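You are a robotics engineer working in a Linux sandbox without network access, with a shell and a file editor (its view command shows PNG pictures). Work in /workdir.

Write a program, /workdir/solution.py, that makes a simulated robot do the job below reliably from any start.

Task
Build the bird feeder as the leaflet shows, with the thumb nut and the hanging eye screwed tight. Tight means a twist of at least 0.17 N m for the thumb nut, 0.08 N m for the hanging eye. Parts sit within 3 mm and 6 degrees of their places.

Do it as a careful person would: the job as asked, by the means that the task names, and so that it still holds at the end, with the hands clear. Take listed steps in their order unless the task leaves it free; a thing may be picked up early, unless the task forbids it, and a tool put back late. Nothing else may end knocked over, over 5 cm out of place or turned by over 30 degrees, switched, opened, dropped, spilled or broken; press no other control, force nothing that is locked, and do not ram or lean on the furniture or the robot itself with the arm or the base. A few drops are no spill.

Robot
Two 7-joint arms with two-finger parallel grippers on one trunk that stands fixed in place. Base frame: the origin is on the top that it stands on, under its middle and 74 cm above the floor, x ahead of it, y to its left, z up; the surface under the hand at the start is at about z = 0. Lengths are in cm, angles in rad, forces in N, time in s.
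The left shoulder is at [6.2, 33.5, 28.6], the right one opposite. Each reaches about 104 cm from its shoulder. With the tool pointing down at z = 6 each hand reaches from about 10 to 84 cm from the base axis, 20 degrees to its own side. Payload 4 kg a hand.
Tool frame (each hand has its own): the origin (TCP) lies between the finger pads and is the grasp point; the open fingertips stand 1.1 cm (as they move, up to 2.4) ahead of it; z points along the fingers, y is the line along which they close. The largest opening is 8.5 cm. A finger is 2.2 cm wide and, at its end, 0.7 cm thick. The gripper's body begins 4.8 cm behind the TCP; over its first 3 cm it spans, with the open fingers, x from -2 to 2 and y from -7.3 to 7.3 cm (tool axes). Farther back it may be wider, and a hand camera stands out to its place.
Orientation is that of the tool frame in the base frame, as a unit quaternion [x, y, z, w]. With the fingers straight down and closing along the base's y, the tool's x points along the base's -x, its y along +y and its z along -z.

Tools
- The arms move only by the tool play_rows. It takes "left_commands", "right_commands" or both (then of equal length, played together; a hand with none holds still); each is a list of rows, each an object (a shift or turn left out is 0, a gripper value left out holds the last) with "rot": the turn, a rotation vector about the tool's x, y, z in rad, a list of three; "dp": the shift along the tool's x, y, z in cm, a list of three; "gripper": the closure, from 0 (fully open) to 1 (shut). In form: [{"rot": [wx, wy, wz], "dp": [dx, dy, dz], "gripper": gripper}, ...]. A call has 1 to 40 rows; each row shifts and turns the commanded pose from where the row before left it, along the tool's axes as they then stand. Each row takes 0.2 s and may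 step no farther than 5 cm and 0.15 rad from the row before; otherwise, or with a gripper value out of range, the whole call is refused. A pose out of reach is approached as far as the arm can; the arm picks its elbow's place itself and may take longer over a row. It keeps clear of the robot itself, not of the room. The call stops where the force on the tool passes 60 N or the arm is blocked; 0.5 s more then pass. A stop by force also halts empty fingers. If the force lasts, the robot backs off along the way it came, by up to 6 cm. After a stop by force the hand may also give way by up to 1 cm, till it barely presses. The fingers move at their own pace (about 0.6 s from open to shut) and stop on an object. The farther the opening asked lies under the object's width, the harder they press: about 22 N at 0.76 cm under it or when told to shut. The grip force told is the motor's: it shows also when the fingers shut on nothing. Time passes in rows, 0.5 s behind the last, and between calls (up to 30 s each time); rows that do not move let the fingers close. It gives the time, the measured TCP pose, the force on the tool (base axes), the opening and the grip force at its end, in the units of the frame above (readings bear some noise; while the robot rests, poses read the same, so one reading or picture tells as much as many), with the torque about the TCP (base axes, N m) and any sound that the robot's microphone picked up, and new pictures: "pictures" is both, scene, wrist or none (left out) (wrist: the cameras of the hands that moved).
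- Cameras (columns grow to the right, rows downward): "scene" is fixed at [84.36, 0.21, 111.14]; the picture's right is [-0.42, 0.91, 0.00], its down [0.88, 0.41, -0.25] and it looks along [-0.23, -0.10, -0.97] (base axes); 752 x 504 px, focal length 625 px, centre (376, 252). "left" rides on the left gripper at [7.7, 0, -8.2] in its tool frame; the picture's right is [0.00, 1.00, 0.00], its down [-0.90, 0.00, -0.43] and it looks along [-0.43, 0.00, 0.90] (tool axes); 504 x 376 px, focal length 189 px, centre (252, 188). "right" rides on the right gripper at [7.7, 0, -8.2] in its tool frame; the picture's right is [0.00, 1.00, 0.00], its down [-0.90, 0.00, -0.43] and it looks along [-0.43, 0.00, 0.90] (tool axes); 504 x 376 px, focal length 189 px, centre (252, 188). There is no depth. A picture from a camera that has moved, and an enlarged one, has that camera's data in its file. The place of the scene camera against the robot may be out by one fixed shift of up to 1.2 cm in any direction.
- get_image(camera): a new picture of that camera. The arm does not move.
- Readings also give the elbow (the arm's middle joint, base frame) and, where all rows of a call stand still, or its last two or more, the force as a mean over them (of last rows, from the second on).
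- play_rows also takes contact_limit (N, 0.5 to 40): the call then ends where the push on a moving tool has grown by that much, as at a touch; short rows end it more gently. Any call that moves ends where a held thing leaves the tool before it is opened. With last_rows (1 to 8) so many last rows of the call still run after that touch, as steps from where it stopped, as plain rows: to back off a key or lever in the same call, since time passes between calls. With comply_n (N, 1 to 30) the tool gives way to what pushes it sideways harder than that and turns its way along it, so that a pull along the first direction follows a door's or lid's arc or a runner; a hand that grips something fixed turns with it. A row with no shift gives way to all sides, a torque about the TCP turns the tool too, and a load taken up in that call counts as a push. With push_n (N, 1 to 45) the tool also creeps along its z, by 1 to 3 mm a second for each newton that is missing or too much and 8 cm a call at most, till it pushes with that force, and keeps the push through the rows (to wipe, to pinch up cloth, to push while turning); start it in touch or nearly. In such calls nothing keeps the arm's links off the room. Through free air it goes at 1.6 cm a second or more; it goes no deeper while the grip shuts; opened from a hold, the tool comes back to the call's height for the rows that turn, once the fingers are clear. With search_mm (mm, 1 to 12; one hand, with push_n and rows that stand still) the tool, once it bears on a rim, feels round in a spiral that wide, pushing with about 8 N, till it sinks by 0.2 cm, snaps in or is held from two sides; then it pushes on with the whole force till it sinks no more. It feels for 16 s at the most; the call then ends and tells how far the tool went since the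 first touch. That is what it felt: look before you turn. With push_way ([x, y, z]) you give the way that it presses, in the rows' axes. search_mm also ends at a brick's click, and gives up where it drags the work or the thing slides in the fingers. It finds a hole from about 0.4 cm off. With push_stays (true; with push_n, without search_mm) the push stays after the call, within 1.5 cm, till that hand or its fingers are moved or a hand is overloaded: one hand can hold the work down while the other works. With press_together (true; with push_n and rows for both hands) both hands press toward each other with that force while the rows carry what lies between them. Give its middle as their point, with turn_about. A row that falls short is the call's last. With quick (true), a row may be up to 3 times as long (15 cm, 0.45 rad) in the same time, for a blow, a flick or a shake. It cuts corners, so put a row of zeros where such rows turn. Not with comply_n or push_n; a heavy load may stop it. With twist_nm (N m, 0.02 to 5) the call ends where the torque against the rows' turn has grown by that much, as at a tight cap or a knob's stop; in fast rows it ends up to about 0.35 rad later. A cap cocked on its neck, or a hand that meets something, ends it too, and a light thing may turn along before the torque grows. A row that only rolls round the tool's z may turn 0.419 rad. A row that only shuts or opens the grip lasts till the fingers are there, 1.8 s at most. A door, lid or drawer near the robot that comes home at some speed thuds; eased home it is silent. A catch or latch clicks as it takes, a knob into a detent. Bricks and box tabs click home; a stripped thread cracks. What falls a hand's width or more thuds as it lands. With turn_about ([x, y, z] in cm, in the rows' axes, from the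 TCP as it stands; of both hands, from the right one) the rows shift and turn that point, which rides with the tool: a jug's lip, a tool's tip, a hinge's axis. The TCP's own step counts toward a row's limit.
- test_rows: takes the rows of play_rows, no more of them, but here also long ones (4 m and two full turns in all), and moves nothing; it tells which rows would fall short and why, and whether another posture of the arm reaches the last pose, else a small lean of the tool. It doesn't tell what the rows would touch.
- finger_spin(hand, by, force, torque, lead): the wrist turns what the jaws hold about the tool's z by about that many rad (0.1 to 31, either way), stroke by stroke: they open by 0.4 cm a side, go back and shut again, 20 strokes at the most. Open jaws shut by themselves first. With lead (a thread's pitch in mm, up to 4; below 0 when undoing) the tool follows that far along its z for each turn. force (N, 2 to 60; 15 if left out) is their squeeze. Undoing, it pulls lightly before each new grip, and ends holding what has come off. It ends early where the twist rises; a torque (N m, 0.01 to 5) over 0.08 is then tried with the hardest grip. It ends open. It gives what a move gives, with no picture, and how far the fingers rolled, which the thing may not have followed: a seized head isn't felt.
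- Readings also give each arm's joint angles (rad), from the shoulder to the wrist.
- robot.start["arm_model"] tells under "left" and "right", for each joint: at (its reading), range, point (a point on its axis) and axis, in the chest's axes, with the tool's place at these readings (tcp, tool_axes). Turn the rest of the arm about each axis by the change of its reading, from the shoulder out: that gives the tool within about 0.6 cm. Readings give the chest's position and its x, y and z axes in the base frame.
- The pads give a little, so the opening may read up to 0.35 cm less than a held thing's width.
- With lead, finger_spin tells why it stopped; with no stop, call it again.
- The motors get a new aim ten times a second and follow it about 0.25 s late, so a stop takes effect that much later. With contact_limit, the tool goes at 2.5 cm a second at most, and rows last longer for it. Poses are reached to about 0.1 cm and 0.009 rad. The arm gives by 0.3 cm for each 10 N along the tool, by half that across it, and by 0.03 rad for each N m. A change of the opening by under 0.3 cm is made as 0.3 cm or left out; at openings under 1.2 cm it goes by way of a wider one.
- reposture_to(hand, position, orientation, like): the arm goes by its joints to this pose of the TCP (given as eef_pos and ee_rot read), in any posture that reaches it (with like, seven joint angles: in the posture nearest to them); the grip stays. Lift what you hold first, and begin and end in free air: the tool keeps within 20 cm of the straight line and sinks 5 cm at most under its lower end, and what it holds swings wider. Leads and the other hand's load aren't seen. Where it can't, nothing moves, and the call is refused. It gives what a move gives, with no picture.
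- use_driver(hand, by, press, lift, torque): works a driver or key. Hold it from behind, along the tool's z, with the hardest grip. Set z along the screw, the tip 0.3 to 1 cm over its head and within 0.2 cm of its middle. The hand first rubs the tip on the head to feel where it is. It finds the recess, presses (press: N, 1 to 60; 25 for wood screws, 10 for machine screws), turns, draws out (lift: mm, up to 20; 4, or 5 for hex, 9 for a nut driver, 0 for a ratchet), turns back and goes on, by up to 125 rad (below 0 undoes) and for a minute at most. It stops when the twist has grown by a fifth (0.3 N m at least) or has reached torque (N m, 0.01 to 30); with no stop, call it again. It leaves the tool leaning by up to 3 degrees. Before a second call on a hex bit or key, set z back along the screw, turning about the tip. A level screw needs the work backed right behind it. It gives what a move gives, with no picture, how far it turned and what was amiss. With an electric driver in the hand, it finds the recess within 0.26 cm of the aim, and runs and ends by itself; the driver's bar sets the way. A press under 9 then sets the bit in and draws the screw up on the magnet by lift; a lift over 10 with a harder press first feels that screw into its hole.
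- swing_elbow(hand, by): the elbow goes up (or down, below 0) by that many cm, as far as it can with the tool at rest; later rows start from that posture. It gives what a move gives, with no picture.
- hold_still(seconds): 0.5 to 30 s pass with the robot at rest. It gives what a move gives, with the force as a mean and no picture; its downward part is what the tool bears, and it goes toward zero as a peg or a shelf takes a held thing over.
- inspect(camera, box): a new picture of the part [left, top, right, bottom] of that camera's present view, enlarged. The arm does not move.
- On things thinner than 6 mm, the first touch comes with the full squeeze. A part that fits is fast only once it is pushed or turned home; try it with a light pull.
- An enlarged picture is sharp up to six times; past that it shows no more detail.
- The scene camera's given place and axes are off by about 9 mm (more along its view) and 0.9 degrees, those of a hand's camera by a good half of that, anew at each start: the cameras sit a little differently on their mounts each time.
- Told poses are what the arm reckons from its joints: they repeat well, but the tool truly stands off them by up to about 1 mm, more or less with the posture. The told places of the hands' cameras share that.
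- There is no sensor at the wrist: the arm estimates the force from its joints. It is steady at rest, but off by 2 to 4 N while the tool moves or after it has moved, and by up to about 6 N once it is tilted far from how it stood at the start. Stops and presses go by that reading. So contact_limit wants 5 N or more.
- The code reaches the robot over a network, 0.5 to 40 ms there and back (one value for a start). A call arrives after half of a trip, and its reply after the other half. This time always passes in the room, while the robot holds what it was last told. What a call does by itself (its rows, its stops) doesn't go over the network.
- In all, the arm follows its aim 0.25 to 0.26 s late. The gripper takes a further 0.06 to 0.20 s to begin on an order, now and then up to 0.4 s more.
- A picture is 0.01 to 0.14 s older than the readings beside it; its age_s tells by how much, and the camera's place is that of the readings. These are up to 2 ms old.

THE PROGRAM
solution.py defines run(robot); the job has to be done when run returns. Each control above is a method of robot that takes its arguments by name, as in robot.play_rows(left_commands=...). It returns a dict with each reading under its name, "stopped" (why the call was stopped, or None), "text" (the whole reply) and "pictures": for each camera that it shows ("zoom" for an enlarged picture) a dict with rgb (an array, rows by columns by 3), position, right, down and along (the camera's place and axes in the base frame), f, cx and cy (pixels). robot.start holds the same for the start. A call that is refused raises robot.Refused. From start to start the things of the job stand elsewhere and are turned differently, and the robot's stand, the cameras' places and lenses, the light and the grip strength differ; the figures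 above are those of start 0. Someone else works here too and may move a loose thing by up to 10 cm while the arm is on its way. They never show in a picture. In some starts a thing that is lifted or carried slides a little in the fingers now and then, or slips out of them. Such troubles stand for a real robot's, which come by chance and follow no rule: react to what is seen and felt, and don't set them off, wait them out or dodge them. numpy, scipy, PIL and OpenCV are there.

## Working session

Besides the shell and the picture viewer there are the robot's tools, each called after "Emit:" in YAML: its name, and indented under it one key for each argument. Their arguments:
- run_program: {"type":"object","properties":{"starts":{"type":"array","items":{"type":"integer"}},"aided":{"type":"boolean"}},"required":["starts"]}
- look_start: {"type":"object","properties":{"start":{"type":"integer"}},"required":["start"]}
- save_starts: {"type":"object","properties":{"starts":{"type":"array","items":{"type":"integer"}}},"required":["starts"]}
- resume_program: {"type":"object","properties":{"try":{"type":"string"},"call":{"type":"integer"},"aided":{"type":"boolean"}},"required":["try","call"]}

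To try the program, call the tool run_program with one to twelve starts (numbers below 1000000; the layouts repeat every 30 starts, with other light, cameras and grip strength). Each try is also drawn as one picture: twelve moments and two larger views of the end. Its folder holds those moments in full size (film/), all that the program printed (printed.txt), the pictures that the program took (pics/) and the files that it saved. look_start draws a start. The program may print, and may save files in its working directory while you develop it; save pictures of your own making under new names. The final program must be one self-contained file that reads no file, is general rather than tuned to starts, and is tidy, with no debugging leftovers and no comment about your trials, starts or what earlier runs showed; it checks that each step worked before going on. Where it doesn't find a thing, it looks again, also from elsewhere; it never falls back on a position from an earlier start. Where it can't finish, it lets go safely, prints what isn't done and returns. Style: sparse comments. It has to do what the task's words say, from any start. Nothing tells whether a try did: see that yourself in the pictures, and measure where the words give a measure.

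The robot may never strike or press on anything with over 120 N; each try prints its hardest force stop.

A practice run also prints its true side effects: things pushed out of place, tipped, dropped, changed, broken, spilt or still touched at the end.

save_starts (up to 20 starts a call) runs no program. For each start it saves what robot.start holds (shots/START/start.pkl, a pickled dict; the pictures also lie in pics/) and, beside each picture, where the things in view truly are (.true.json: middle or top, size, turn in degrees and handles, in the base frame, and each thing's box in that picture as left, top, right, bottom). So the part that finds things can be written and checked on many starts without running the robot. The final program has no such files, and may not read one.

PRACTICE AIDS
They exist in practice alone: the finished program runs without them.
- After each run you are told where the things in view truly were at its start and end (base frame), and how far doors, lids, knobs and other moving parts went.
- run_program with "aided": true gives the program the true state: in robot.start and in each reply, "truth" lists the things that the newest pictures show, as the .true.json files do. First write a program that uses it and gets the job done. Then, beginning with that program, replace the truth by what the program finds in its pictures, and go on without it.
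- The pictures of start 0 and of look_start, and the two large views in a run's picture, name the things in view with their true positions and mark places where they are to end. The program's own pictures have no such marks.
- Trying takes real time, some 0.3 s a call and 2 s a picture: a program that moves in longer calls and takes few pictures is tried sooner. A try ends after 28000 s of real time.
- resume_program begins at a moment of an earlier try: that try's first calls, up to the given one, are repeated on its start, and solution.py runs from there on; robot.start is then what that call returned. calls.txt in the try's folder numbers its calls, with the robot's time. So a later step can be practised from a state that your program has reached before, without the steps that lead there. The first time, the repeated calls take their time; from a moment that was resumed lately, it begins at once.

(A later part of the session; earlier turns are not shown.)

```bash
cd /workdir; ls dev; wc -l dev/*.py; cat dev/a_base.py dev/d_parts.py
```

```text
a_base.py
b_kin.py
c_solid.py
d_parts.py
dims.py
e_move.py
ed.py
ext.py
f_see.py
f_spot.py
fake.py
g_look.py
gv.py
h_plan.py
k_work.py
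m_main.py
mk.sh
sheet.py
t1.py
t2.py
t3.py
t4.py
t_all.py
t_drop.py
t_res.py
t_survey.py
t_x.py
x0.py
x1.py
x2.py
x3.py
   125 dev/a_base.py
    85 dev/b_kin.py
   182 dev/c_solid.py
    90 dev/d_parts.py
    25 dev/dims.py
   444 dev/e_move.py
     4 dev/ed.py
    17 dev/ext.py
   259 dev/f_see.py
   189 dev/f_spot.py
    41 dev/fake.py
   302 dev/g_look.py
    18 dev/gv.py
   330 dev/h_plan.py
   400 dev/k_work.py
   120 dev/m_main.py
     9 dev/sheet.py
    48 dev/t1.py
     7 dev/t2.py
    18 dev/t3.py
     9 dev/t4.py
     1 dev/t_all.py
     3 dev/t_drop.py
     6 dev/t_res.py
     6 dev/t_survey.py
    14 dev/t_x.py
    49 dev/x0.py
    25 dev/x1.py
    73 dev/x2.py
    29 dev/x3.py
  2928 total
"""Builds the bird feeder of the leaflet. Lengths are in cm, angles in rad unless named otherwise."""
import contextlib
import functools
import itertools
import math
from dataclasses import dataclass, field, replace

import cv2
import numpy as np
from scipy.optimize import least_squares
from scipy.spatial.transform import Rotation

PI = math.pi
DEG = PI / 180
UP = np.array([0.0, 0.0, 1.0])
HANDS = ("left", "right")


class Failed(Exception):
    """A step did not work out."""


class Stuck(Failed):
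    """Trying the same again is unlikely to help."""


def vec(*values):
    return np.array(values, float)


def norm(v):
    return float(np.linalg.norm(v))


def unit(v):
    v = np.asarray(v, float)
    return v / np.maximum(np.linalg.norm(v, axis=-1, keepdims=True), 1e-12)


def wrap(angle, period=2 * PI):
    return (angle + period / 2) % period - period / 2


def turn(rotvec):
    return Rotation.from_rotvec(rotvec).as_matrix()


def rotvec_of(matrix):
    return Rotation.from_matrix(matrix).as_rotvec()


def about(axis, angles):
    """Rotation matrices about one unit axis."""
    x, y, z = axis
    k = np.array([[0, -z, y], [z, 0, -x], [-y, x, 0]], float)
    angles = np.asarray(angles, float)[..., None, None]
    return np.eye(3) + np.sin(angles) * k + (1 - np.cos(angles)) * (k @ k)


def rot_x(angle):
    return about((1, 0, 0), angle)


def rot_y(angle):
    return about((0, 1, 0), angle)


def rot_z(angle):
    return about((0, 0, 1), angle)


def heading(angle):
    return vec(math.cos(angle), math.sin(angle), 0)


def bearing(v):
    return math.atan2(v[1], v[0])


def tool_axes(yaw, lean=0.0):
    """Fingers down, the camera on the side of yaw; a lean above 0 lays the hand over towards its camera."""
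    return rot_z(yaw) @ rot_y(lean) @ np.diag([1.0, -1.0, -1.0])


class Pose:
    def __init__(self, p=(0, 0, 0), R=None):
        self.p = np.array(p, float)
        self.R = np.eye(3) if R is None else np.array(R, float)

    def __matmul__(self, other):
        if isinstance(other, Pose):
            return Pose(self.p + self.R @ other.p, self.R @ other.R)
        return np.asarray(other, float) @ self.R.T + self.p

    def inverse(self):
        return Pose(-self.R.T @ self.p, self.R.T)

    def local(self, points):
        return (np.asarray(points, float) - self.p) @ self.R

    def shifted(self, by):
        return Pose(self.p + by, self.R)

    def turned(self, rotvec, centre):
        R = turn(rotvec)
        return Pose(centre + R @ (self.p - centre), R @ self.R)

    def apart(self, other, lever=15):
        """The distance to another pose, with a turn counted at a lever's end."""
        return math.hypot(norm(other.p - self.p), lever * np.linalg.norm(other.R - self.R) / math.sqrt(2))

    def steps_to(self, goal, step, swing):
        w = rotvec_of(self.R.T @ goal.R)
        n = max(1, math.ceil(max(norm(goal.p - self.p) / step, norm(w) / swing)))
        return [Pose(self.p + (goal.p - self.p) * k / n, self.R @ turn(w * k / n)) for k in range(1, n + 1)]

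    @property
    def yaw(self):
        return bearing(self.R[:, 0])

    @property
    def tilt(self):
        return math.acos(np.clip(self.R[2, 2], -1, 1))


# ---------------------------------------------------------------- the things

FLOOR, BOSS_TOP, ROD_TOP, SOCKET_RADIUS, SOCKET_TOP = 0.8, 1.43, 22.5, 6.2, 2.1
SOCKETS = [Pose(SOCKET_RADIUS * heading(a) + FLOOR * UP, rot_z(a + PI / 2)) for a in PI / 4 + np.arange(4) * PI / 2]


def socket_walls(frame, height):
    walls = []
    for side in (frame, frame @ Pose(R=rot_z(PI))):
        walls += [box(0.75, 1.04, -0.64, 0.64, 0, height, side), box(-0.75, 0.75, 0.35, 0.64, 0, height, side)]
    return walls


SOLIDS = {
    "base": [Lathe([(0, 0), (7.99, 0), (7.99, 1.65), (7.55, 1.65), (7.55, FLOOR), (2.5, FLOOR), (2.39, BOSS_TOP), (0, BOSS_TOP)]),
             Lathe([(0, BOSS_TOP), (0.3, BOSS_TOP), (0.3, ROD_TOP - 0.15), (0.2, ROD_TOP), (0, ROD_TOP)], painted=False)]
    + [wall for socket in SOCKETS for wall in socket_walls(socket, SOCKET_TOP - FLOOR)],
    "perch": [Lathe([(0, -2.5), (0.5, -2.5), (0.6, -2.4), (0.6, 2.4), (0.5, 2.5), (0, 2.5)], Pose((0, 0, 4.0)) @ ALONG_X),
              box(-0.69, 0.69, -0.29, 0.29, 0, 3.5)],
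    "cone": [Lathe([(0.37, 0), (2.05, 0), (2.05, 0.3), (0.9, 1.5), (0.9, 2.78), (0.37, 2.78)])],
    "ring": [Lathe([(2.55, 0), (2.95, 0), (2.95, 3.18), (2.55, 3.18), (2.55, 2.5), (2.19, 2.5), (2.19, 0.7), (2.55, 0.7)])],
    "tube": [cylinder(2.5, 0, 5.47, bore=2.18)],
    "roof": [Lathe([(0.37, 0.72), (5.5, 0.72), (5.5, 0.92), (1.18, 2.65), (1.18, 4.58), (0.37, 4.58)])],
    "nut": [Lathe([(0.33, 0), (0.8, 0), (0.8, 0.5), (1.26, 0.5), (1.26, 1.5), (0.33, 1.5)])],
    "eye": [Lathe([(0.415, 0), (0.95, 0), (1, 0.05), (1, 1.39), (0.9, 1.5), (0, 1.5), (0, 0.7), (0.33, 0.7), (0.33, 0.085)]),
            torus(1.07, 0.28, Pose((0, 0, 2.57), rot_x(PI / 2)))],
    "holder": [box(-3, 3, -9.5, 9.5, 0, 1.2)]
    + [wall for y in (-7.5, -2.5, 2.5, 7.5) for wall in socket_walls(Pose((0, y, 1.2)), 1.0)],
    "leaflet": [Prism([(-9.7, 0), (9.7, 0), (9.7, 26.5), (3.5, 26.5)], -21, 21, ALONG_X)],
    "trunk": [cylinder(5.5, 0, 11), cylinder(4.5, 0, 150, Pose((-7.5, 0, 0))), box(-70, -7.5, -1, 1, 0, 150)],
}
SKINS = {kind: np.vstack([s.skin(0.8) for s in solids]) for kind, solids in SOLIDS.items() if kind not in ("leaflet", "trunk")}
FACETS = {kind: np.vstack([s.facets() for s in solids]) for kind, solids in SOLIDS.items()}
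PAINTED = {kind: np.vstack([s.facets() for s in solids if s.painted]) for kind, solids in SOLIDS.items()}
COUNTS = {"base": 1, "leaflet": 1, "holder": 1, "roof": 1, "ring": 2, "perch": 4, "cone": 1, "nut": 1, "tube": 2, "eye": 1}
FIXTURES = ("base", "leaflet", "holder")
# The holder's sockets, and the heights at which a part may stand on it.
HOLDER_SOCKETS, LEDGES = (-7.5, -2.5, 2.5, 7.5), (1.2, 2.2)
# The tilts about its x, in degrees, at which a thing can rest.
RESTS = {"base": (0,), "holder": (0,), "perch": (0, 86), "cone": (0, 115, 180), "ring": (0, 90), "tube": (0, 90),
         "roof": (0, 140, 180), "nut": (0, 90, 180), "eye": (0, 108)}
# Colours against the table's: hue and its reach in degrees, and the least depth of colour.
TINTS = {"green": (205, 32, 0.08), "yellow": (-77, 12, 0.25), "wood": (-54, 11, 0.08), "orange": (-32, 14, 0.2),
         "blue": (139, 20, 0.035), "steel": (115, 30, 0.03)}
TINT_OF = {"base": "green", "ring": "green", "cone": "yellow", "nut": "yellow", "perch": "wood", "holder": "wood",
           "roof": "orange", "tube": "blue", "eye": "steel"}
ROUND = ("cone", "ring", "tube", "roof", "nut")
SCREWED = ("nut", "eye")
DISH = SOLIDS["base"][0].skin(2.0)
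BOUNDS = {kind: (solids[0].centre, max(norm(s.centre - solids[0].centre) + s.radius for s in solids))
          for kind, solids in SOLIDS.items()}


@dataclass(eq=False)
class Thing:
    kind: str
    pose: Pose
    doubt: float = 0.0
    fitted: bool = False

    @property
    def centre(self):
        return self.pose @ BOUNDS[self.kind][0]

    @property
    def level(self):
        return abs(self.pose.R[2, 2]) > 0.995

    def distance(self, points, within):
        distance = np.full(len(points), float(within))
        near = np.flatnonzero(((points - self.centre) ** 2).sum(1) < (BOUNDS[self.kind][1] + max(within, 0)) ** 2)
        if len(near):
            distance[near] = distance_to(SOLIDS[self.kind], self.pose.local(points[near]), within)
        return distance


@dataclass(eq=False)
class Seat:
    """Where a part belongs, in the base's frame, and how deep it goes in there."""
    kind: str
    pose: Pose
    depth: float


STEPS = [[Seat("perch", socket, SOCKET_TOP - FLOOR) for socket in SOCKETS]] + [
    [Seat(kind, Pose(z * UP), depth)] for kind, z, depth in (
        ("cone", 1.5, 0.0), ("ring", FLOOR, 0.5), ("tube", 3.3, 0.7), ("ring", 8.1, 0.7), ("tube", 10.6, 0.7),
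        ("roof", 15.32, 0.7), ("nut", 19.92, 2.58), ("eye", 21.82, 0.68))]
```

```bash
cd /workdir; cat dev/e_move.py dev/f_see.py
```

```text
# ---------------------------------------------------------------- moving

OPEN = 8.5
HIGH = 40.0
ROW_STEP, ROW_SWING = 4.5, 0.14
LEVERS = vec(80, 80, 60, 60, 30, 35, 12)


class Blocked(Failed):
    """The arm did not get where it was sent."""


@dataclass
class Leg:
    """A straight piece of a way: where it ends, the opening, the room to keep and what may be touched."""
    pose: Pose
    gap: float = OPEN
    room: float = 1.5
    load: np.ndarray = None
    spare: tuple = ()
    table: float = 0.4


class Arm:
    def __init__(self, rig, name):
        self.rig, self.name = rig, name
        self.chain = Chain(rig.state["arm_model"][name], np.array(rig.state["chest position"]))
        self.side = 1 if name == "left" else -1
        self.aim = self.pose
        self.held, self.hold, self.grip, self.setbacks = None, None, None, 0
        self.camera = HandCamera(self)

    @property
    def other(self):
        return self.rig.arms["right" if self.name == "left" else "left"]

    def reading(self, key):
        return self.rig.state[f"{self.name}_{key}"]

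    @property
    def pose(self):
        return Pose(self.reading("eef_pos"), Rotation.from_quat(self.reading("ee_rot")).as_matrix())

    @property
    def q(self):
        return np.array([self.reading("joint angles")])

    @property
    def gap(self):
        return self.reading("finger_gap")

    @property
    def load(self):
        return None if self.held is None else self.hold @ SKINS[self.held.kind]

    def leg(self, pose, room):
        return Leg(pose, self.gap, room, self.load)

    def balls(self, q):
        """Centres and radii of balls that cover the links, from the elbow to the wrist first."""
        points, _, tcp, R = self.chain.forward(q)
        shoulder, elbow, wrist, flange = (points[:, j] for j in (1, 3, 5, 6))
        centres = [elbow + t * (wrist - elbow) for t in np.linspace(0, 1, 7)] + [(wrist + flange) / 2]
        centres += [shoulder + t * (elbow - shoulder) for t in np.linspace(0.3, 0.85, 5)]
        centres += [flange, tcp - 7 * R[:, :, 2], tcp]
        return np.stack(centres, 1), vec(8, 6, 5, 5, 5, 7, 8, 6, 6, 6, 6, 6, 7, 9.5, 10, 5)

    def obstacles(self, whole):
        """Balls to keep out of: round the column and the shoulder, or round the whole arm."""
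        balls = [(vec(*self.chain.shoulder[:2], z), 5.7) for z in np.arange(0, 24, 2.5)]
        balls += [(self.chain.shoulder, 10.0), (self.chain.shoulder + 6 * UP, 9.0)]
        if whole:
            centres, radii = self.balls(self.q)
            balls += zip(centres[0], radii + 2)
        return balls

    def screen(self, whole):
        """Balls behind which the arm hides things."""
        return [(centre, 0.7 * radius + 1.2) for centre, radius in self.obstacles(whole)]

    def tool_clear(self, poses, leg):
        """Whether the hand and its load keep their room at these poses."""
        skin = hand_skin(math.ceil(min(leg.gap, OPEN) * 10 - 0.3) / 10)
        hand = np.vstack([pose @ skin for pose in poses])
        if hand[:, 2].min() < leg.table:
            return False
        points = hand if leg.load is None else np.vstack([hand] + [pose @ leg.load for pose in poses])
        low, high = points.min(0), points.max(0)
        for thing in self.rig.things:
            room = leg.room + self.rig.caution * thing.doubt
            if thing is self.held or thing in leg.spare:
                continue
            if norm(thing.centre - np.clip(thing.centre, low, high)) < BOUNDS[thing.kind][1] + room:
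                if thing.distance(points, room + 0.01).min() < room:
                    return False
        for centre, room in self.other.obstacles(not self.rig.planning) + self.obstacles(False):
            if norm(centre - np.clip(centre, low, high)) < room and np.linalg.norm(points - centre, axis=1).min() < room:
                return False
        return True

    def links_clear(self, track):
        """For each track of joint angles, whether the links stay clear."""
        centres, radii = self.balls(track.reshape(-1, 7))
        centres, radii = centres[:, :13], radii[:13]
        points, room = centres.reshape(-1, 3), np.tile(radii, len(centres))
        good = points[:, 2] > room + (2.5 if self.rig.planning else 1.5)
        for thing in self.rig.things:
            good &= thing.distance(points, 14) > room + self.rig.caution * (0.3 + self.rig.planning + thing.doubt)
        others, sizes = map(np.array, zip(*self.other.obstacles(not self.rig.planning)))
        good &= (np.linalg.norm(points[:, None] - others, axis=2) - sizes).min(1) > room
        return good.reshape(len(track), -1).all(1) & (centres[:, 0, 2] > 28 + 3 * self.rig.planning).reshape(len(track), -1).all(1)

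    def way_clear(self, start, legs):
        for leg in legs:
            if not self.tool_clear(start.steps_to(leg.pose, max(1.0, 1.5 * leg.room), 0.15), leg):
                return False
            start = leg.pose
        return True

    def can_follow(self, q, start, legs):
        """The postures among q from which the arm can go the way, and the joints on it."""
        poses = []
        for leg in legs:
            poses += start.steps_to(leg.pose, ROW_STEP, ROW_SWING)
            start = leg.pose
        track, good = self.chain.follow(q, poses)
        if good.any():
            good[good] = self.links_clear(track[good])
        return good, track

    def postures_for(self, legs):
        """The postures at the first leg's end from which the other legs can be gone, each with a cost."""
        q, swivels = self.chain.postures(legs[0].pose)
        if not len(q):
            return q, swivels
        good, track = self.can_follow(q, legs[0].pose, legs)
        return q[good], (np.abs(swivels) + self.strain(track))[good]

    def strain(self, track):
        """How near tracks come to a joint's end or to a stretched or twisted wrist."""
        tight = np.maximum(0, 0.35 - np.abs(track[:, :, 5]).min(1)) + np.maximum(0, 0.35 - self.chain.room(track).min(1))
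        return 4 * tight + 1.5 * np.maximum(0, np.abs(track[:, :, 4]).max(1) - 1.8)

    def overhead(self, pose, height):
        """A pose at that height above the given one, drawn in to what the arm reaches."""
        p = vec(*pose.p[:2], max(height, pose.p[2]))
        line = p - self.chain.wrist * pose.R[:, 2] - self.chain.shoulder
        if p[2] - pose.p[2] > 0.1:
            span = norm(line[:2])
            wanted = np.clip(span, 0.9 * max(line[2], 30) - 4, math.sqrt(max(68 ** 2 - line[2] ** 2, 1)))
            p[:2] += line[:2] / span * (wanted - span)
        return Pose(p, pose.R)

    def arc(self, a, b, roll):
        """Poses from a to b round the shoulder, with that roll about the vertical."""
        u, v = a.p - self.chain.shoulder, b.p - self.chain.shoulder
        sweep, rest = wrap(bearing(v) - bearing(u)), rotvec_of(a.R.T @ rot_z(-roll) @ b.R)
        for t in np.linspace(0, 1, 2 + int(max(abs(sweep) / 0.35, abs(roll) / 1.5)))[1:]:
            out = ((1 - t) * norm(u[:2]) + t * norm(v[:2])) * heading(bearing(u) + t * sweep)
            yield Pose(self.chain.shoulder + out + ((1 - t) * u[2] + t * v[2]) * UP, rot_z(t * roll) @ a.R @ turn(t * rest))

    def crossings(self, start, goal, height):
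        """Ways that go up to a height, across with any roll, and down."""
        a, b = self.overhead(start, height), self.overhead(goal, height)
        for roll in sorted(wrap(b.yaw - a.yaw) + vec(0, -2 * PI, 2 * PI), key=abs):
            if abs(roll) < 7.5:
                yield [self.leg(a, 0.5)] + [self.leg(pose, 2.5) for pose in self.arc(a, b, roll)] + [self.leg(goal, 0.5)]

    def lift(self, pose, q):
        """For each posture, the highest pose over the given one that it reaches with ease, and the joints there."""
        poses, raised = [pose] * len(q), q.copy()
        for height in (h for h in (16, 22, 31, HIGH) if h > pose.p[2]):
            for top in (pose.shifted((height - pose.p[2]) * UP), self.overhead(pose, height)):
                good, track = self.can_follow(q, pose, [self.leg(top, 0.3)])
                good &= self.chain.room(track[:, -1]) > 0.25
                if good.any() and self.way_clear(pose, [self.leg(top, 0.3)]):
                    poses, raised[good] = [top if g else old for g, old in zip(good, poses)], track[good, -1]
        return poses, raised

    def route(self, goals):
        """Joint angles that lead, on straight lines, to one of the given postures; grown from both ends."""
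        ends = self.chain.forward(np.vstack([self.q, goals]))[2]

        def free(a, b):
            line = np.linspace(a, b, 2 + int(np.abs(b - a) @ LEVERS / 3))
            for track in np.array_split(line, 1 + len(line) // 8):
                _, _, tcp, R = self.chain.forward(track)
                room = min(3.0, 0.2 + 0.2 * np.linalg.norm(tcp[:, None] - ends, axis=2).min())
                leg = Leg(None, self.gap, room, self.load, table=room)
                if not self.links_clear(track[None])[0] or not self.tool_clear(list(map(Pose, tcp, R)), leg):
                    return False
            return True

        def grow(tree, towards, most):
            way = min(tree, key=lambda way: np.abs(way[-1] - towards) @ LEVERS)
            q = way[-1] + (towards - way[-1]) * min(1, most / max(np.abs(towards - way[-1]) @ LEVERS, 1e-6))
            if free(way[-1], q):
                tree.append(way + [q])
                return tree[-1]
            return None

        way = next(([self.q[0], q] for q in goals if free(self.q[0], q)), None)
        trees, span = ([[self.q[0]]], [[q] for q in goals]), np.vstack([self.q, goals])
        low, high = np.maximum(span.min(0) - 0.9, self.chain.low + 0.25), np.minimum(span.max(0) + 0.9, self.chain.high - 0.25)
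        for k in range(0 if way else 600):
            one = grow(trees[k % 2], self.rig.random.uniform(low, high), self.rig.random.uniform(10, 80))
            other = one and grow(trees[1 - k % 2], one[-1], math.inf)
            if other:
                way = (one + other[-2::-1])[::-1 if k % 2 else 1]
                break
        while way and len(way) > 1:
            way = way[next((k for k in range(len(way) - 1, 1, -1) if free(way[0], way[k])), 1):]
            yield way[0]

    def hop(self, q):
        """Goes by the joints in short hops, so that the robot keeps to the straight line between them."""
        line = list(np.linspace(self.q[0], q, 2 + int(np.max(np.abs(q - self.q[0]) * np.minimum(LEVERS, 50)) / 25))[1:])
        while line:
            p, R = (value[0] for value in self.chain.forward(line[0][None])[2:])
            try:
                self.command("reposture_to", hand=self.name, position=p.tolist(),
                             orientation=Rotation.from_matrix(R).as_quat().tolist(), like=line[0].tolist())
            except Blocked:
                if np.abs(line[0] - self.q[0]).max() < 0.15:
                    return False
                line.insert(0, (self.q[0] + line[0]) / 2)
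                continue
            self.aim = self.pose
            LOG('hop', round(np.abs(self.q[0] - line[0]).max(), 2), round(norm(self.pose.p - p), 2), self.rig.state['time'])
            if np.abs(self.q[0] - line.pop(0)).max() > 0.3:
                return False
        return True

    def try_way(self, way, legs, strain=math.inf):
        """Goes a way if it is free and ends in a posture from which the legs can be gone."""
        good, track = self.can_follow(self.q, self.pose, way)
        if good[0]:
            good, track = self.can_follow(track[:, -1], legs[0].pose, legs)
        if not good[0] or self.strain(track)[0] > strain or not self.way_clear(self.pose, way):
            return False
        return self.accepts(way + legs[1:]) and self.go([leg.pose for leg in way])

    def back_off(self):
        """Rises till the hand and its load are free of everything."""
        for _ in range(12):
            if self.pose.p[2] > HIGH or self.tool_clear([self.pose], replace(self.leg(None, 0.4), table=1.0)):
                break
            self.go([self.pose.shifted(2.5 * UP)], step=1.0, contact_limit=12)

    def travel(self, legs):
        """Goes to the first leg's end, in a posture from which the other legs can be gone."""
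        self.back_off()
        start, goal = self.pose, legs[0].pose
        postures, costs = self.postures_for(legs)
        if not len(postures):
            raise Blocked("no posture reaches the place")
        if norm(goal.p - start.p) < 15 and self.try_way([self.leg(goal, min(legs[0].room, 0.8))], legs):
            return
        for height in sorted({max(h, min(start.p[2], goal.p[2])) for h in (13, 22, 31, HIGH)}):
            if any(self.try_way(way, legs, costs.min() + 0.6) for way in self.crossings(start, goal, height)):
                return
        (raised,), _ = self.lift(start, self.q)
        if self.accepts([Leg(raised)]):
            self.go([raised], strict=False)
        tops, postures = self.lift(goal, postures)
        for _ in range(3):
            order = np.argsort(costs + np.abs(postures - self.q) @ LEVERS / 300)[:3]
            if all(self.hop(q) for q in self.route(postures[order])) and min(map(self.pose.apart, tops)) < 3:
                if self.try_way([self.leg(goal, 0.3)], legs):
                    return
                costs[np.abs(postures - self.q).sum(1).argmin()] += 10
        raise Blocked("no free way to the place")

    def rows(self, poses, step=ROW_STEP, swing=ROW_SWING):
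        """Rows go on from the commanded pose, which is kept in aim."""
        if self.aim.apart(self.pose, 25) > 0.6:
            self.aim = self.pose
        rows, last = [], self.aim
        for goal in poses:
            if rows and last.apart(goal) < 1e-3:
                continue
            for pose in last.steps_to(goal, step, swing):
                rows.append({"dp": last.local(pose.p).tolist(), "rot": rotvec_of(last.R.T @ pose.R).tolist()})
                last = pose
        return rows

    def accepts(self, legs):
        """Whether the robot itself sees no trouble on a way."""
        rows = self.rows([leg.pose for leg in legs], 30, 0.6)
        try:
            return "fall short" not in self.rig.robot.test_rows(**{f"{self.name}_commands": rows})["text"]
        except self.rig.robot.Refused:
            return True

    def command(self, control, **arguments):
        reply = self.rig.call(control, **arguments)
        if self.held and (self.gap < min(0.25, self.grip.width - 0.4) or "left the tool" in (reply["stopped"] or "")):
            self.drop()
        return reply

    def play(self, rows, **options):
        for k in range(0, len(rows), 40):
            reply = self.command("play_rows", **{f"{self.name}_commands": rows[k:k + 40]}, **options)
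            if reply["stopped"]:
                break
        return reply

    def drop(self):
        thing, self.held = self.held, None
        thing.pose, self.aim = self.pose @ self.hold, self.pose
        self.rig.forget(thing)
< truncated lines 312-423 >
...ith the base."""
        for rider in self.things if thing.kind == "base" else ():
            if rider.fitted:
                rider.pose = pose @ thing.pose.inverse() @ rider.pose
        thing.pose, thing.doubt = pose, doubt

    def forget(self, thing):
        self.lost[thing.kind] = thing.pose
        if thing.kind == "base":
            self.riders = [other for other in self.things if other.fitted]
        self.things = [other for other in self.things if other is not thing and other not in self.riders]

    def refute(self, thing):
        """Forgets a thing that has proved not to lie as it seemed; one picture will not put it there again."""
        self.refuted.append(thing)
        self.forget(thing)

    @property
    def base(self):
        return self.of_kind("base")[0]


# ---------------------------------------------------------------- fitting shapes to pictures

def grown(mask, pixels):
    return cv2.dilate(mask, cv2.getStructuringElement(cv2.MORPH_ELLIPSE, (2 * pixels + 1,) * 2))


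class View:
    """A picture with its camera; error corrects the camera's told place, white is the table's colour in it."""

    def __init__(self, picture, error=None, white=(190, 180, 165), hand=None, balls=()):
        self.rgb = np.asarray(picture["rgb"])
        axes = np.column_stack([picture["right"], picture["down"], picture["along"]])
        self.told = Pose(picture["position"], Rotation.from_matrix(axes).as_matrix())
        self.frame = self.told @ (error or Pose())
        self.f, self.middle = float(picture["f"]), vec(picture["cx"], picture["cy"]) - 0.5
        self.size = vec(*self.rgb.shape[1::-1])
        self.white, self.hand, self.balls, self.tints = np.array(white, np.float32), hand, balls, {}
        self.smooth = cv2.GaussianBlur(self.rgb.astype(np.float32), (0, 0), 0.8)

    def tint(self, name):
        """How well each pixel has a colour, from 0 to 1."""
        if name not in self.tints:
            r, g, b = np.moveaxis(np.log((self.smooth + 4) / (self.white + 4)), 2, 0)
            hue, reach, least = TINTS[name]
            off = np.abs(wrap(np.arctan2(b - g, r - g) / DEG - hue, 360))
            fitting = np.clip(2.5 - 2 * off / reach, 0, 1) * np.clip(np.hypot(r - g, b - g) / least - 0.5, 0, 1)
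            self.tints[name] = fitting.astype(np.float32)
        return self.tints[name]

    def project(self, points):
        c = self.frame.local(points)
        return self.f * c[..., :2] / np.maximum(c[..., 2:], 1e-3) + self.middle

    def rays(self, pixels):
        flat = (np.asarray(pixels, float) - self.middle) / self.f
        return np.concatenate([flat, np.ones_like(flat[..., :1])], -1) @ self.frame.R.T

    def on_level(self, pixels, z):
        rays = self.rays(pixels)
        return self.frame.p + rays * (z - self.frame.p[2]) / np.minimum(rays[..., 2:], -1e-3)

    def scale(self, point):
        """Pixels to the centimetre at a point."""
        return self.f / max(self.frame.local(point)[2], 1.0)

    def shows(self, points, border=2):
        pixels = self.project(points)
        return (pixels > border).all(-1) & (pixels < self.size - 1 - border).all(-1) & (self.frame.local(points)[..., 2] > 1)

    def sample(self, image, pixels):
        pixels = np.asarray(pixels, np.float32)
        return cv2.remap(image, pixels[..., 0], pixels[..., 1], cv2.INTER_LINEAR, borderMode=cv2.BORDER_REPLICATE)

    def unhidden(self, points, things):
        """Which points have a free line to the camera."""
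        to_eye = self.frame.p - points
        length = np.linalg.norm(to_eye, axis=1)
        free, gone = np.ones(len(points), bool), np.full(len(points), 0.08)
        for centre, radius in self.balls:
            share = np.clip(((centre - points) * to_eye).sum(1) / length ** 2, 0, 1)
            free &= np.linalg.norm(points + share[:, None] * to_eye - centre, axis=1) > radius
        if self.hand and length.max(initial=0) > 18:
            free &= (length < 18) | (self.sample(self.hand_mask, self.project(points)[None])[0] == 0)
        live = np.flatnonzero(free)
        things = [thing for thing in things if thing.kind != "tube"]
        while len(live):
            here = points[live] + to_eye[live] * (gone[live] / length[live])[:, None]
            within = 1.5 + gone[live].min() / 4
            distance = np.min([np.full(len(live), within)] + [thing.distance(here, within) for thing in things], 0)
            if self.hand:
                distance = np.minimum(distance, distance_to(self.hand[1], self.hand[0].local(here), within + 0.1) - 0.06)
            free[live[distance < -0.015]] = False
            gone[live] += np.maximum(distance, 0.07 + 0.05 * gone[live])
            live = live[free[live] & (gone[live] < length[live] - 2)]
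        return free

    def patch(self, centre, radius, scale):
        """The view turned straight at a point, with so many pixels to the centimetre there."""
        along, size = unit(centre - self.frame.p), 2 * round(radius * scale) + 1
        right = unit(np.cross(self.frame.R[:, 1], along))
        patch = View({"rgb": np.zeros((size, size, 3), np.uint8), "position": self.frame.p, "right": right,
                      "down": np.cross(along, right), "along": along, "f": scale * norm(centre - self.frame.p),
                      "cx": size / 2, "cy": size / 2}, None, self.white, self.hand, self.balls)
        points = self.frame.p + 100 * patch.rays(np.dstack(np.meshgrid(np.arange(size), np.arange(size))))
        source = cv2.GaussianBlur(self.rgb.astype(np.float32), (0, 0), max(0.5, 0.7 * self.scale(centre) / scale))
        patch.smooth = np.where(self.shows(points, 0)[..., None], self.sample(source, self.project(points)), self.white)
        patch.rgb = patch.smooth.astype(np.uint8)
        return patch

    def silhouette(self, facets):
        mask = np.zeros(self.rgb.shape[:2], np.uint8)
        corners = self.project(facets[(self.frame.local(facets)[..., 2] > 1).all(1)])
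        for quad in np.rint(8 * corners[(corners.max(1) > 0).all(1) & (corners.min(1) < self.size).all(1)]).astype(np.int32):
            cv2.fillConvexPoly(mask, quad, 1, shift=3)
        return mask

    def hand_mask(self):
        facets = np.vstack([self.hand[0] @ solid.facets() for solid in self.hand[1]])
        return grown(self.silhouette(facets), min(math.ceil(0.012 * self.f), 15))

    def covered(self, things, margin):
        """The pixels that known things or the robot take up."""
        mask = self.silhouette(np.vstack([thing.pose @ FACETS[thing.kind] for thing in things] + [np.zeros((0, 4, 3))]))
        if self.hand:
            mask |= self.hand_mask
        for centre, radius in self.balls:
            if self.frame.local(centre)[2] > radius:
                cv2.circle(mask, np.rint(self.project(centre)).astype(int), round(radius * self.scale(centre)), 1, -1)
        return grown(mask, margin) > 0

    def edge_profiles(self, pixels, normals, reach, kind, painted):
        """The slope of colour along each outward normal, from -reach to reach, and how like the thing's edge it is."""
        steps = np.arange(-reach - 0.5, reach + 1)[None, :, None] * normals[:, None]
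        along = normals[:, None, ::-1] * vec(1, -1)
        colours = sum(self.sample(self.smooth, pixels[:, None] + steps + k * along) for k in (-2.0, 0.0, 2.0)) / 3
        slope = np.linalg.norm(np.diff(colours, axis=1), axis=2)
        clear = slope / (slope + 0.3 * np.sqrt(20 + colours.mean(2)[:, 1:] + colours.mean(2)[:, :-1]))
        if kind not in ("tube", "eye"):
            tint = self.sample(self.tint(TINT_OF[kind]), pixels[:, None] + steps[:, 1:] - 3 * normals[:, None])
            clear *= 1 - 0.65 * painted[:, None] * (1 - tint)
        return slope, clear


def seen_edges(view, thing, others, count):
    """Edge points of a thing that a view shows, in the thing's frame, their directions, and which are painted."""
    eye, spacing = thing.pose.local(view.frame.p), max(4 / view.scale(thing.centre), 0.06)
    found = [solid.edges(eye, spacing) for solid in SOLIDS[thing.kind]]
    points, ways, outs = (np.concatenate(part) for part in zip(*found))
    painted = np.repeat([solid.painted for solid in SOLIDS[thing.kind]], [len(edges[0]) for edges in found])
    ways *= np.where((np.cross(ways, points - eye) * outs).sum(1, keepdims=True) < 0, -1, 1)
    keep = np.flatnonzero(view.shows(thing.pose @ points, 4))
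    keep = keep[np.linspace(0, len(keep) - 1, min(len(keep), 2 * count)).astype(int)]
    keep = keep[view.unhidden(thing.pose @ points[keep], [thing] + others)]
    return points[keep], ways[keep], painted[keep]


def edge_motion(view, points, ways, centre):
    """Pixels and normals of edge points, and their motion across the edge with a shift and a turn about centre."""
    pixels = view.project(points)
    along = unit(view.project(points + 0.01 * ways) - pixels)
    normals = along[:, ::-1] * vec(1, -1)
    c = view.frame.local(points)
    slope = view.f / c[:, 2:] * np.column_stack([normals, -(normals * c[:, :2]).sum(1) / c[:, 2]]) @ view.frame.R.T
    return pixels, normals, np.hstack([slope, np.cross(points - centre, slope)])


def strongest_edges(view, pixels, normals, width, kind, painted):
    """The offset of the likeliest edge from each pixel, and how clear it is (0 to 1)."""
    reach = math.ceil(2.5 * width) + 1
    slope, clear = view.edge_profiles(pixels, normals, reach, kind, painted)
    offsets = np.arange(-reach + 1, reach)
    left, middle, right = slope[:, :-2], slope[:, 1:-1], slope[:, 2:]
    clear = clear[:, 1:-1] * (middle >= left) * (middle > right)
    best = np.argmax(clear ** 2 * np.exp(-0.5 * (offsets / width) ** 2), 1)
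    rows = np.arange(len(best))
    a, b, c = left[rows, best], middle[rows, best], right[rows, best]
    return offsets[best] + np.clip(0.5 * (a - c) / np.minimum(a - 2 * b + c, -1e-6), -0.5, 0.5), clear[rows, best]


@dataclass
class Fit:
    pose: Pose
    support: float = 0.0
    count: int = 0
    centre: np.ndarray = None
    information: np.ndarray = field(default_factory=lambda: np.zeros((6, 6)))


def fit_shape(views, kind, pose, spread, axes=np.eye(3), others=(), centre=None, search=True, count=350):
    """Fits a thing to the edges in pictures. spread: its doubt in shift and turn along axes, about centre."""
    centre = pose @ BOUNDS[kind][0] if centre is None else centre
    basis = np.kron(np.eye(2), axes) * spread
    others = [thing for thing in others if thing.kind != "trunk"]
    x = np.zeros(6)

    def posed(x):
        twist = basis @ x
        return pose.turned(twist[3:], centre).shifted(twist[:3])

    def in_views(x, edges):
        now, pivot = posed(x), centre + (basis @ x)[:3]
        for view, (points, ways, painted) in zip(views, edges):
            if len(points):
                pixels, normals, motion = edge_motion(view, now @ points, ways @ now.R.T, pivot)
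                yield view, pixels, normals, painted, motion @ basis

    random = np.random.default_rng(0)
    for size in (1.0, 0.3) if search else ():
        edges = [seen_edges(view, Thing(kind, posed(x)), others, count // 2) for view in views]
        profiles = []
        for view, pixels, normals, painted, motion in in_views(x, edges):
            typical = np.median(np.linalg.norm(motion, axis=1)) * size
            reach = int(np.clip(3.5 * typical, 5, 120))
            clear = view.edge_profiles(pixels, normals, reach, kind, painted)[1]
            profiles.append((clear.astype(np.float32), motion, reach, typical))
        if not profiles:
            return Fit(pose)
        mean, scatter = np.zeros(6), np.eye(6) * size ** 2
        for blur in (0.14, 0.1, 0.07, 0.04):
            trials = np.vstack([mean, random.multivariate_normal(mean, scatter * 1.5, 1500)])
            score = -0.002 * ((x + trials) ** 2).sum(1)
            for clear, motion, reach, typical in profiles:
                soft = cv2.dilate(clear, np.ones((1, 1 + 2 * int(blur * typical)), np.uint8))
                soft = cv2.GaussianBlur(soft, (0, 1), max(0.6, blur * typical / 2))
                index = np.clip(np.rint(trials @ motion.T).astype(int) + reach, 0, 2 * reach)
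                score += soft[np.arange(len(soft)), index].sum(1) / sum(len(p[0]) for p in profiles)
            elite = trials[np.argsort(-score)[:25]]
            mean, scatter = elite[:3].mean(0), np.cov(elite.T) + np.eye(6) * (blur * size / 3) ** 2
        x = x + mean
    for width, fresh in ((4, True), (2.5, False), (1.5, True), (1.2, False)):
        if fresh:
            edges = [seen_edges(view, Thing(kind, posed(x)), others, count) for view in views]
        found = []
        for view, pixels, normals, painted, motion in in_views(x, edges):
            coarse = max(1.0, view.scale(centre) * (0.055 if kind == "nut" else 0.028))
            offsets, clear = strongest_edges(view, pixels, normals, width * coarse, kind, painted)
            found.append((offsets / coarse, clear, motion / coarse))
        if not found:
            return Fit(pose)
        offsets, clear, motion = (np.concatenate(part) for part in zip(*found))
        step = np.zeros(6)
        for _ in range(6):
            weight = 0.3 * clear ** 2 / (1 + ((offsets - motion @ step) / (0.6 * width)) ** 2) ** 2
            normal = motion.T @ (motion * weight[:, None])
            step = np.linalg.solve(normal + np.eye(6), motion.T @ (weight * offsets) - x)
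        x = x + step
    support = np.mean(np.clip(clear / 0.55, 0, 1) ** 2 * (np.abs(offsets - motion @ step) < 1.3))
    back = np.linalg.inv(basis)
    return Fit(posed(x), float(support), len(offsets), centre + (basis @ x)[:3], back.T @ normal @ back)


def lens_error_from(sightings, pose):
    """The camera's offset on its mount that makes the fits of one fixed thing agree. sightings: (told camera, fit)."""
    arm_noise = np.diag([0.04] * 3 + [0.0008] * 3) ** 2
    terms = []
    for told, used, fit in sightings:
        lever = np.eye(6)
        lever[:3, 3:] = np.cross(fit.centre - told.p, np.eye(3))
        doubt = np.linalg.inv(fit.information + 1e-6 * np.eye(6)) + lever @ arm_noise @ lever.T
        terms.append((told, used.inverse(), fit, np.linalg.inv(np.linalg.cholesky(doubt))))

    def unpack(x):
        return Pose(x[:3], turn(x[3:6])), Pose(pose.p + x[6:9], turn(x[9:]) @ pose.R)

    def misfit(x):
        error, true = unpack(x)
        out = [x[:3] / 0.5, x[3:6] / 0.012, [true.p[2] / 0.1], true.R[:2, 2] / 0.002]
        for told, back, fit, weights in terms:
            moved = told @ error @ back
            seen = moved @ fit.pose
            pivot = fit.pose.local(fit.centre)
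            out.append(weights @ np.concatenate([seen @ pivot - true @ pivot, rotvec_of(seen.R @ true.R.T)]))
        return np.concatenate(out)

    result = least_squares(misfit, np.zeros(12), loss="soft_l1", f_scale=2.0, x_scale=([0.1] * 3 + [0.002] * 3) * 2)
    return *unpack(result.x), float(np.sqrt(np.mean(result.fun ** 2)))
```

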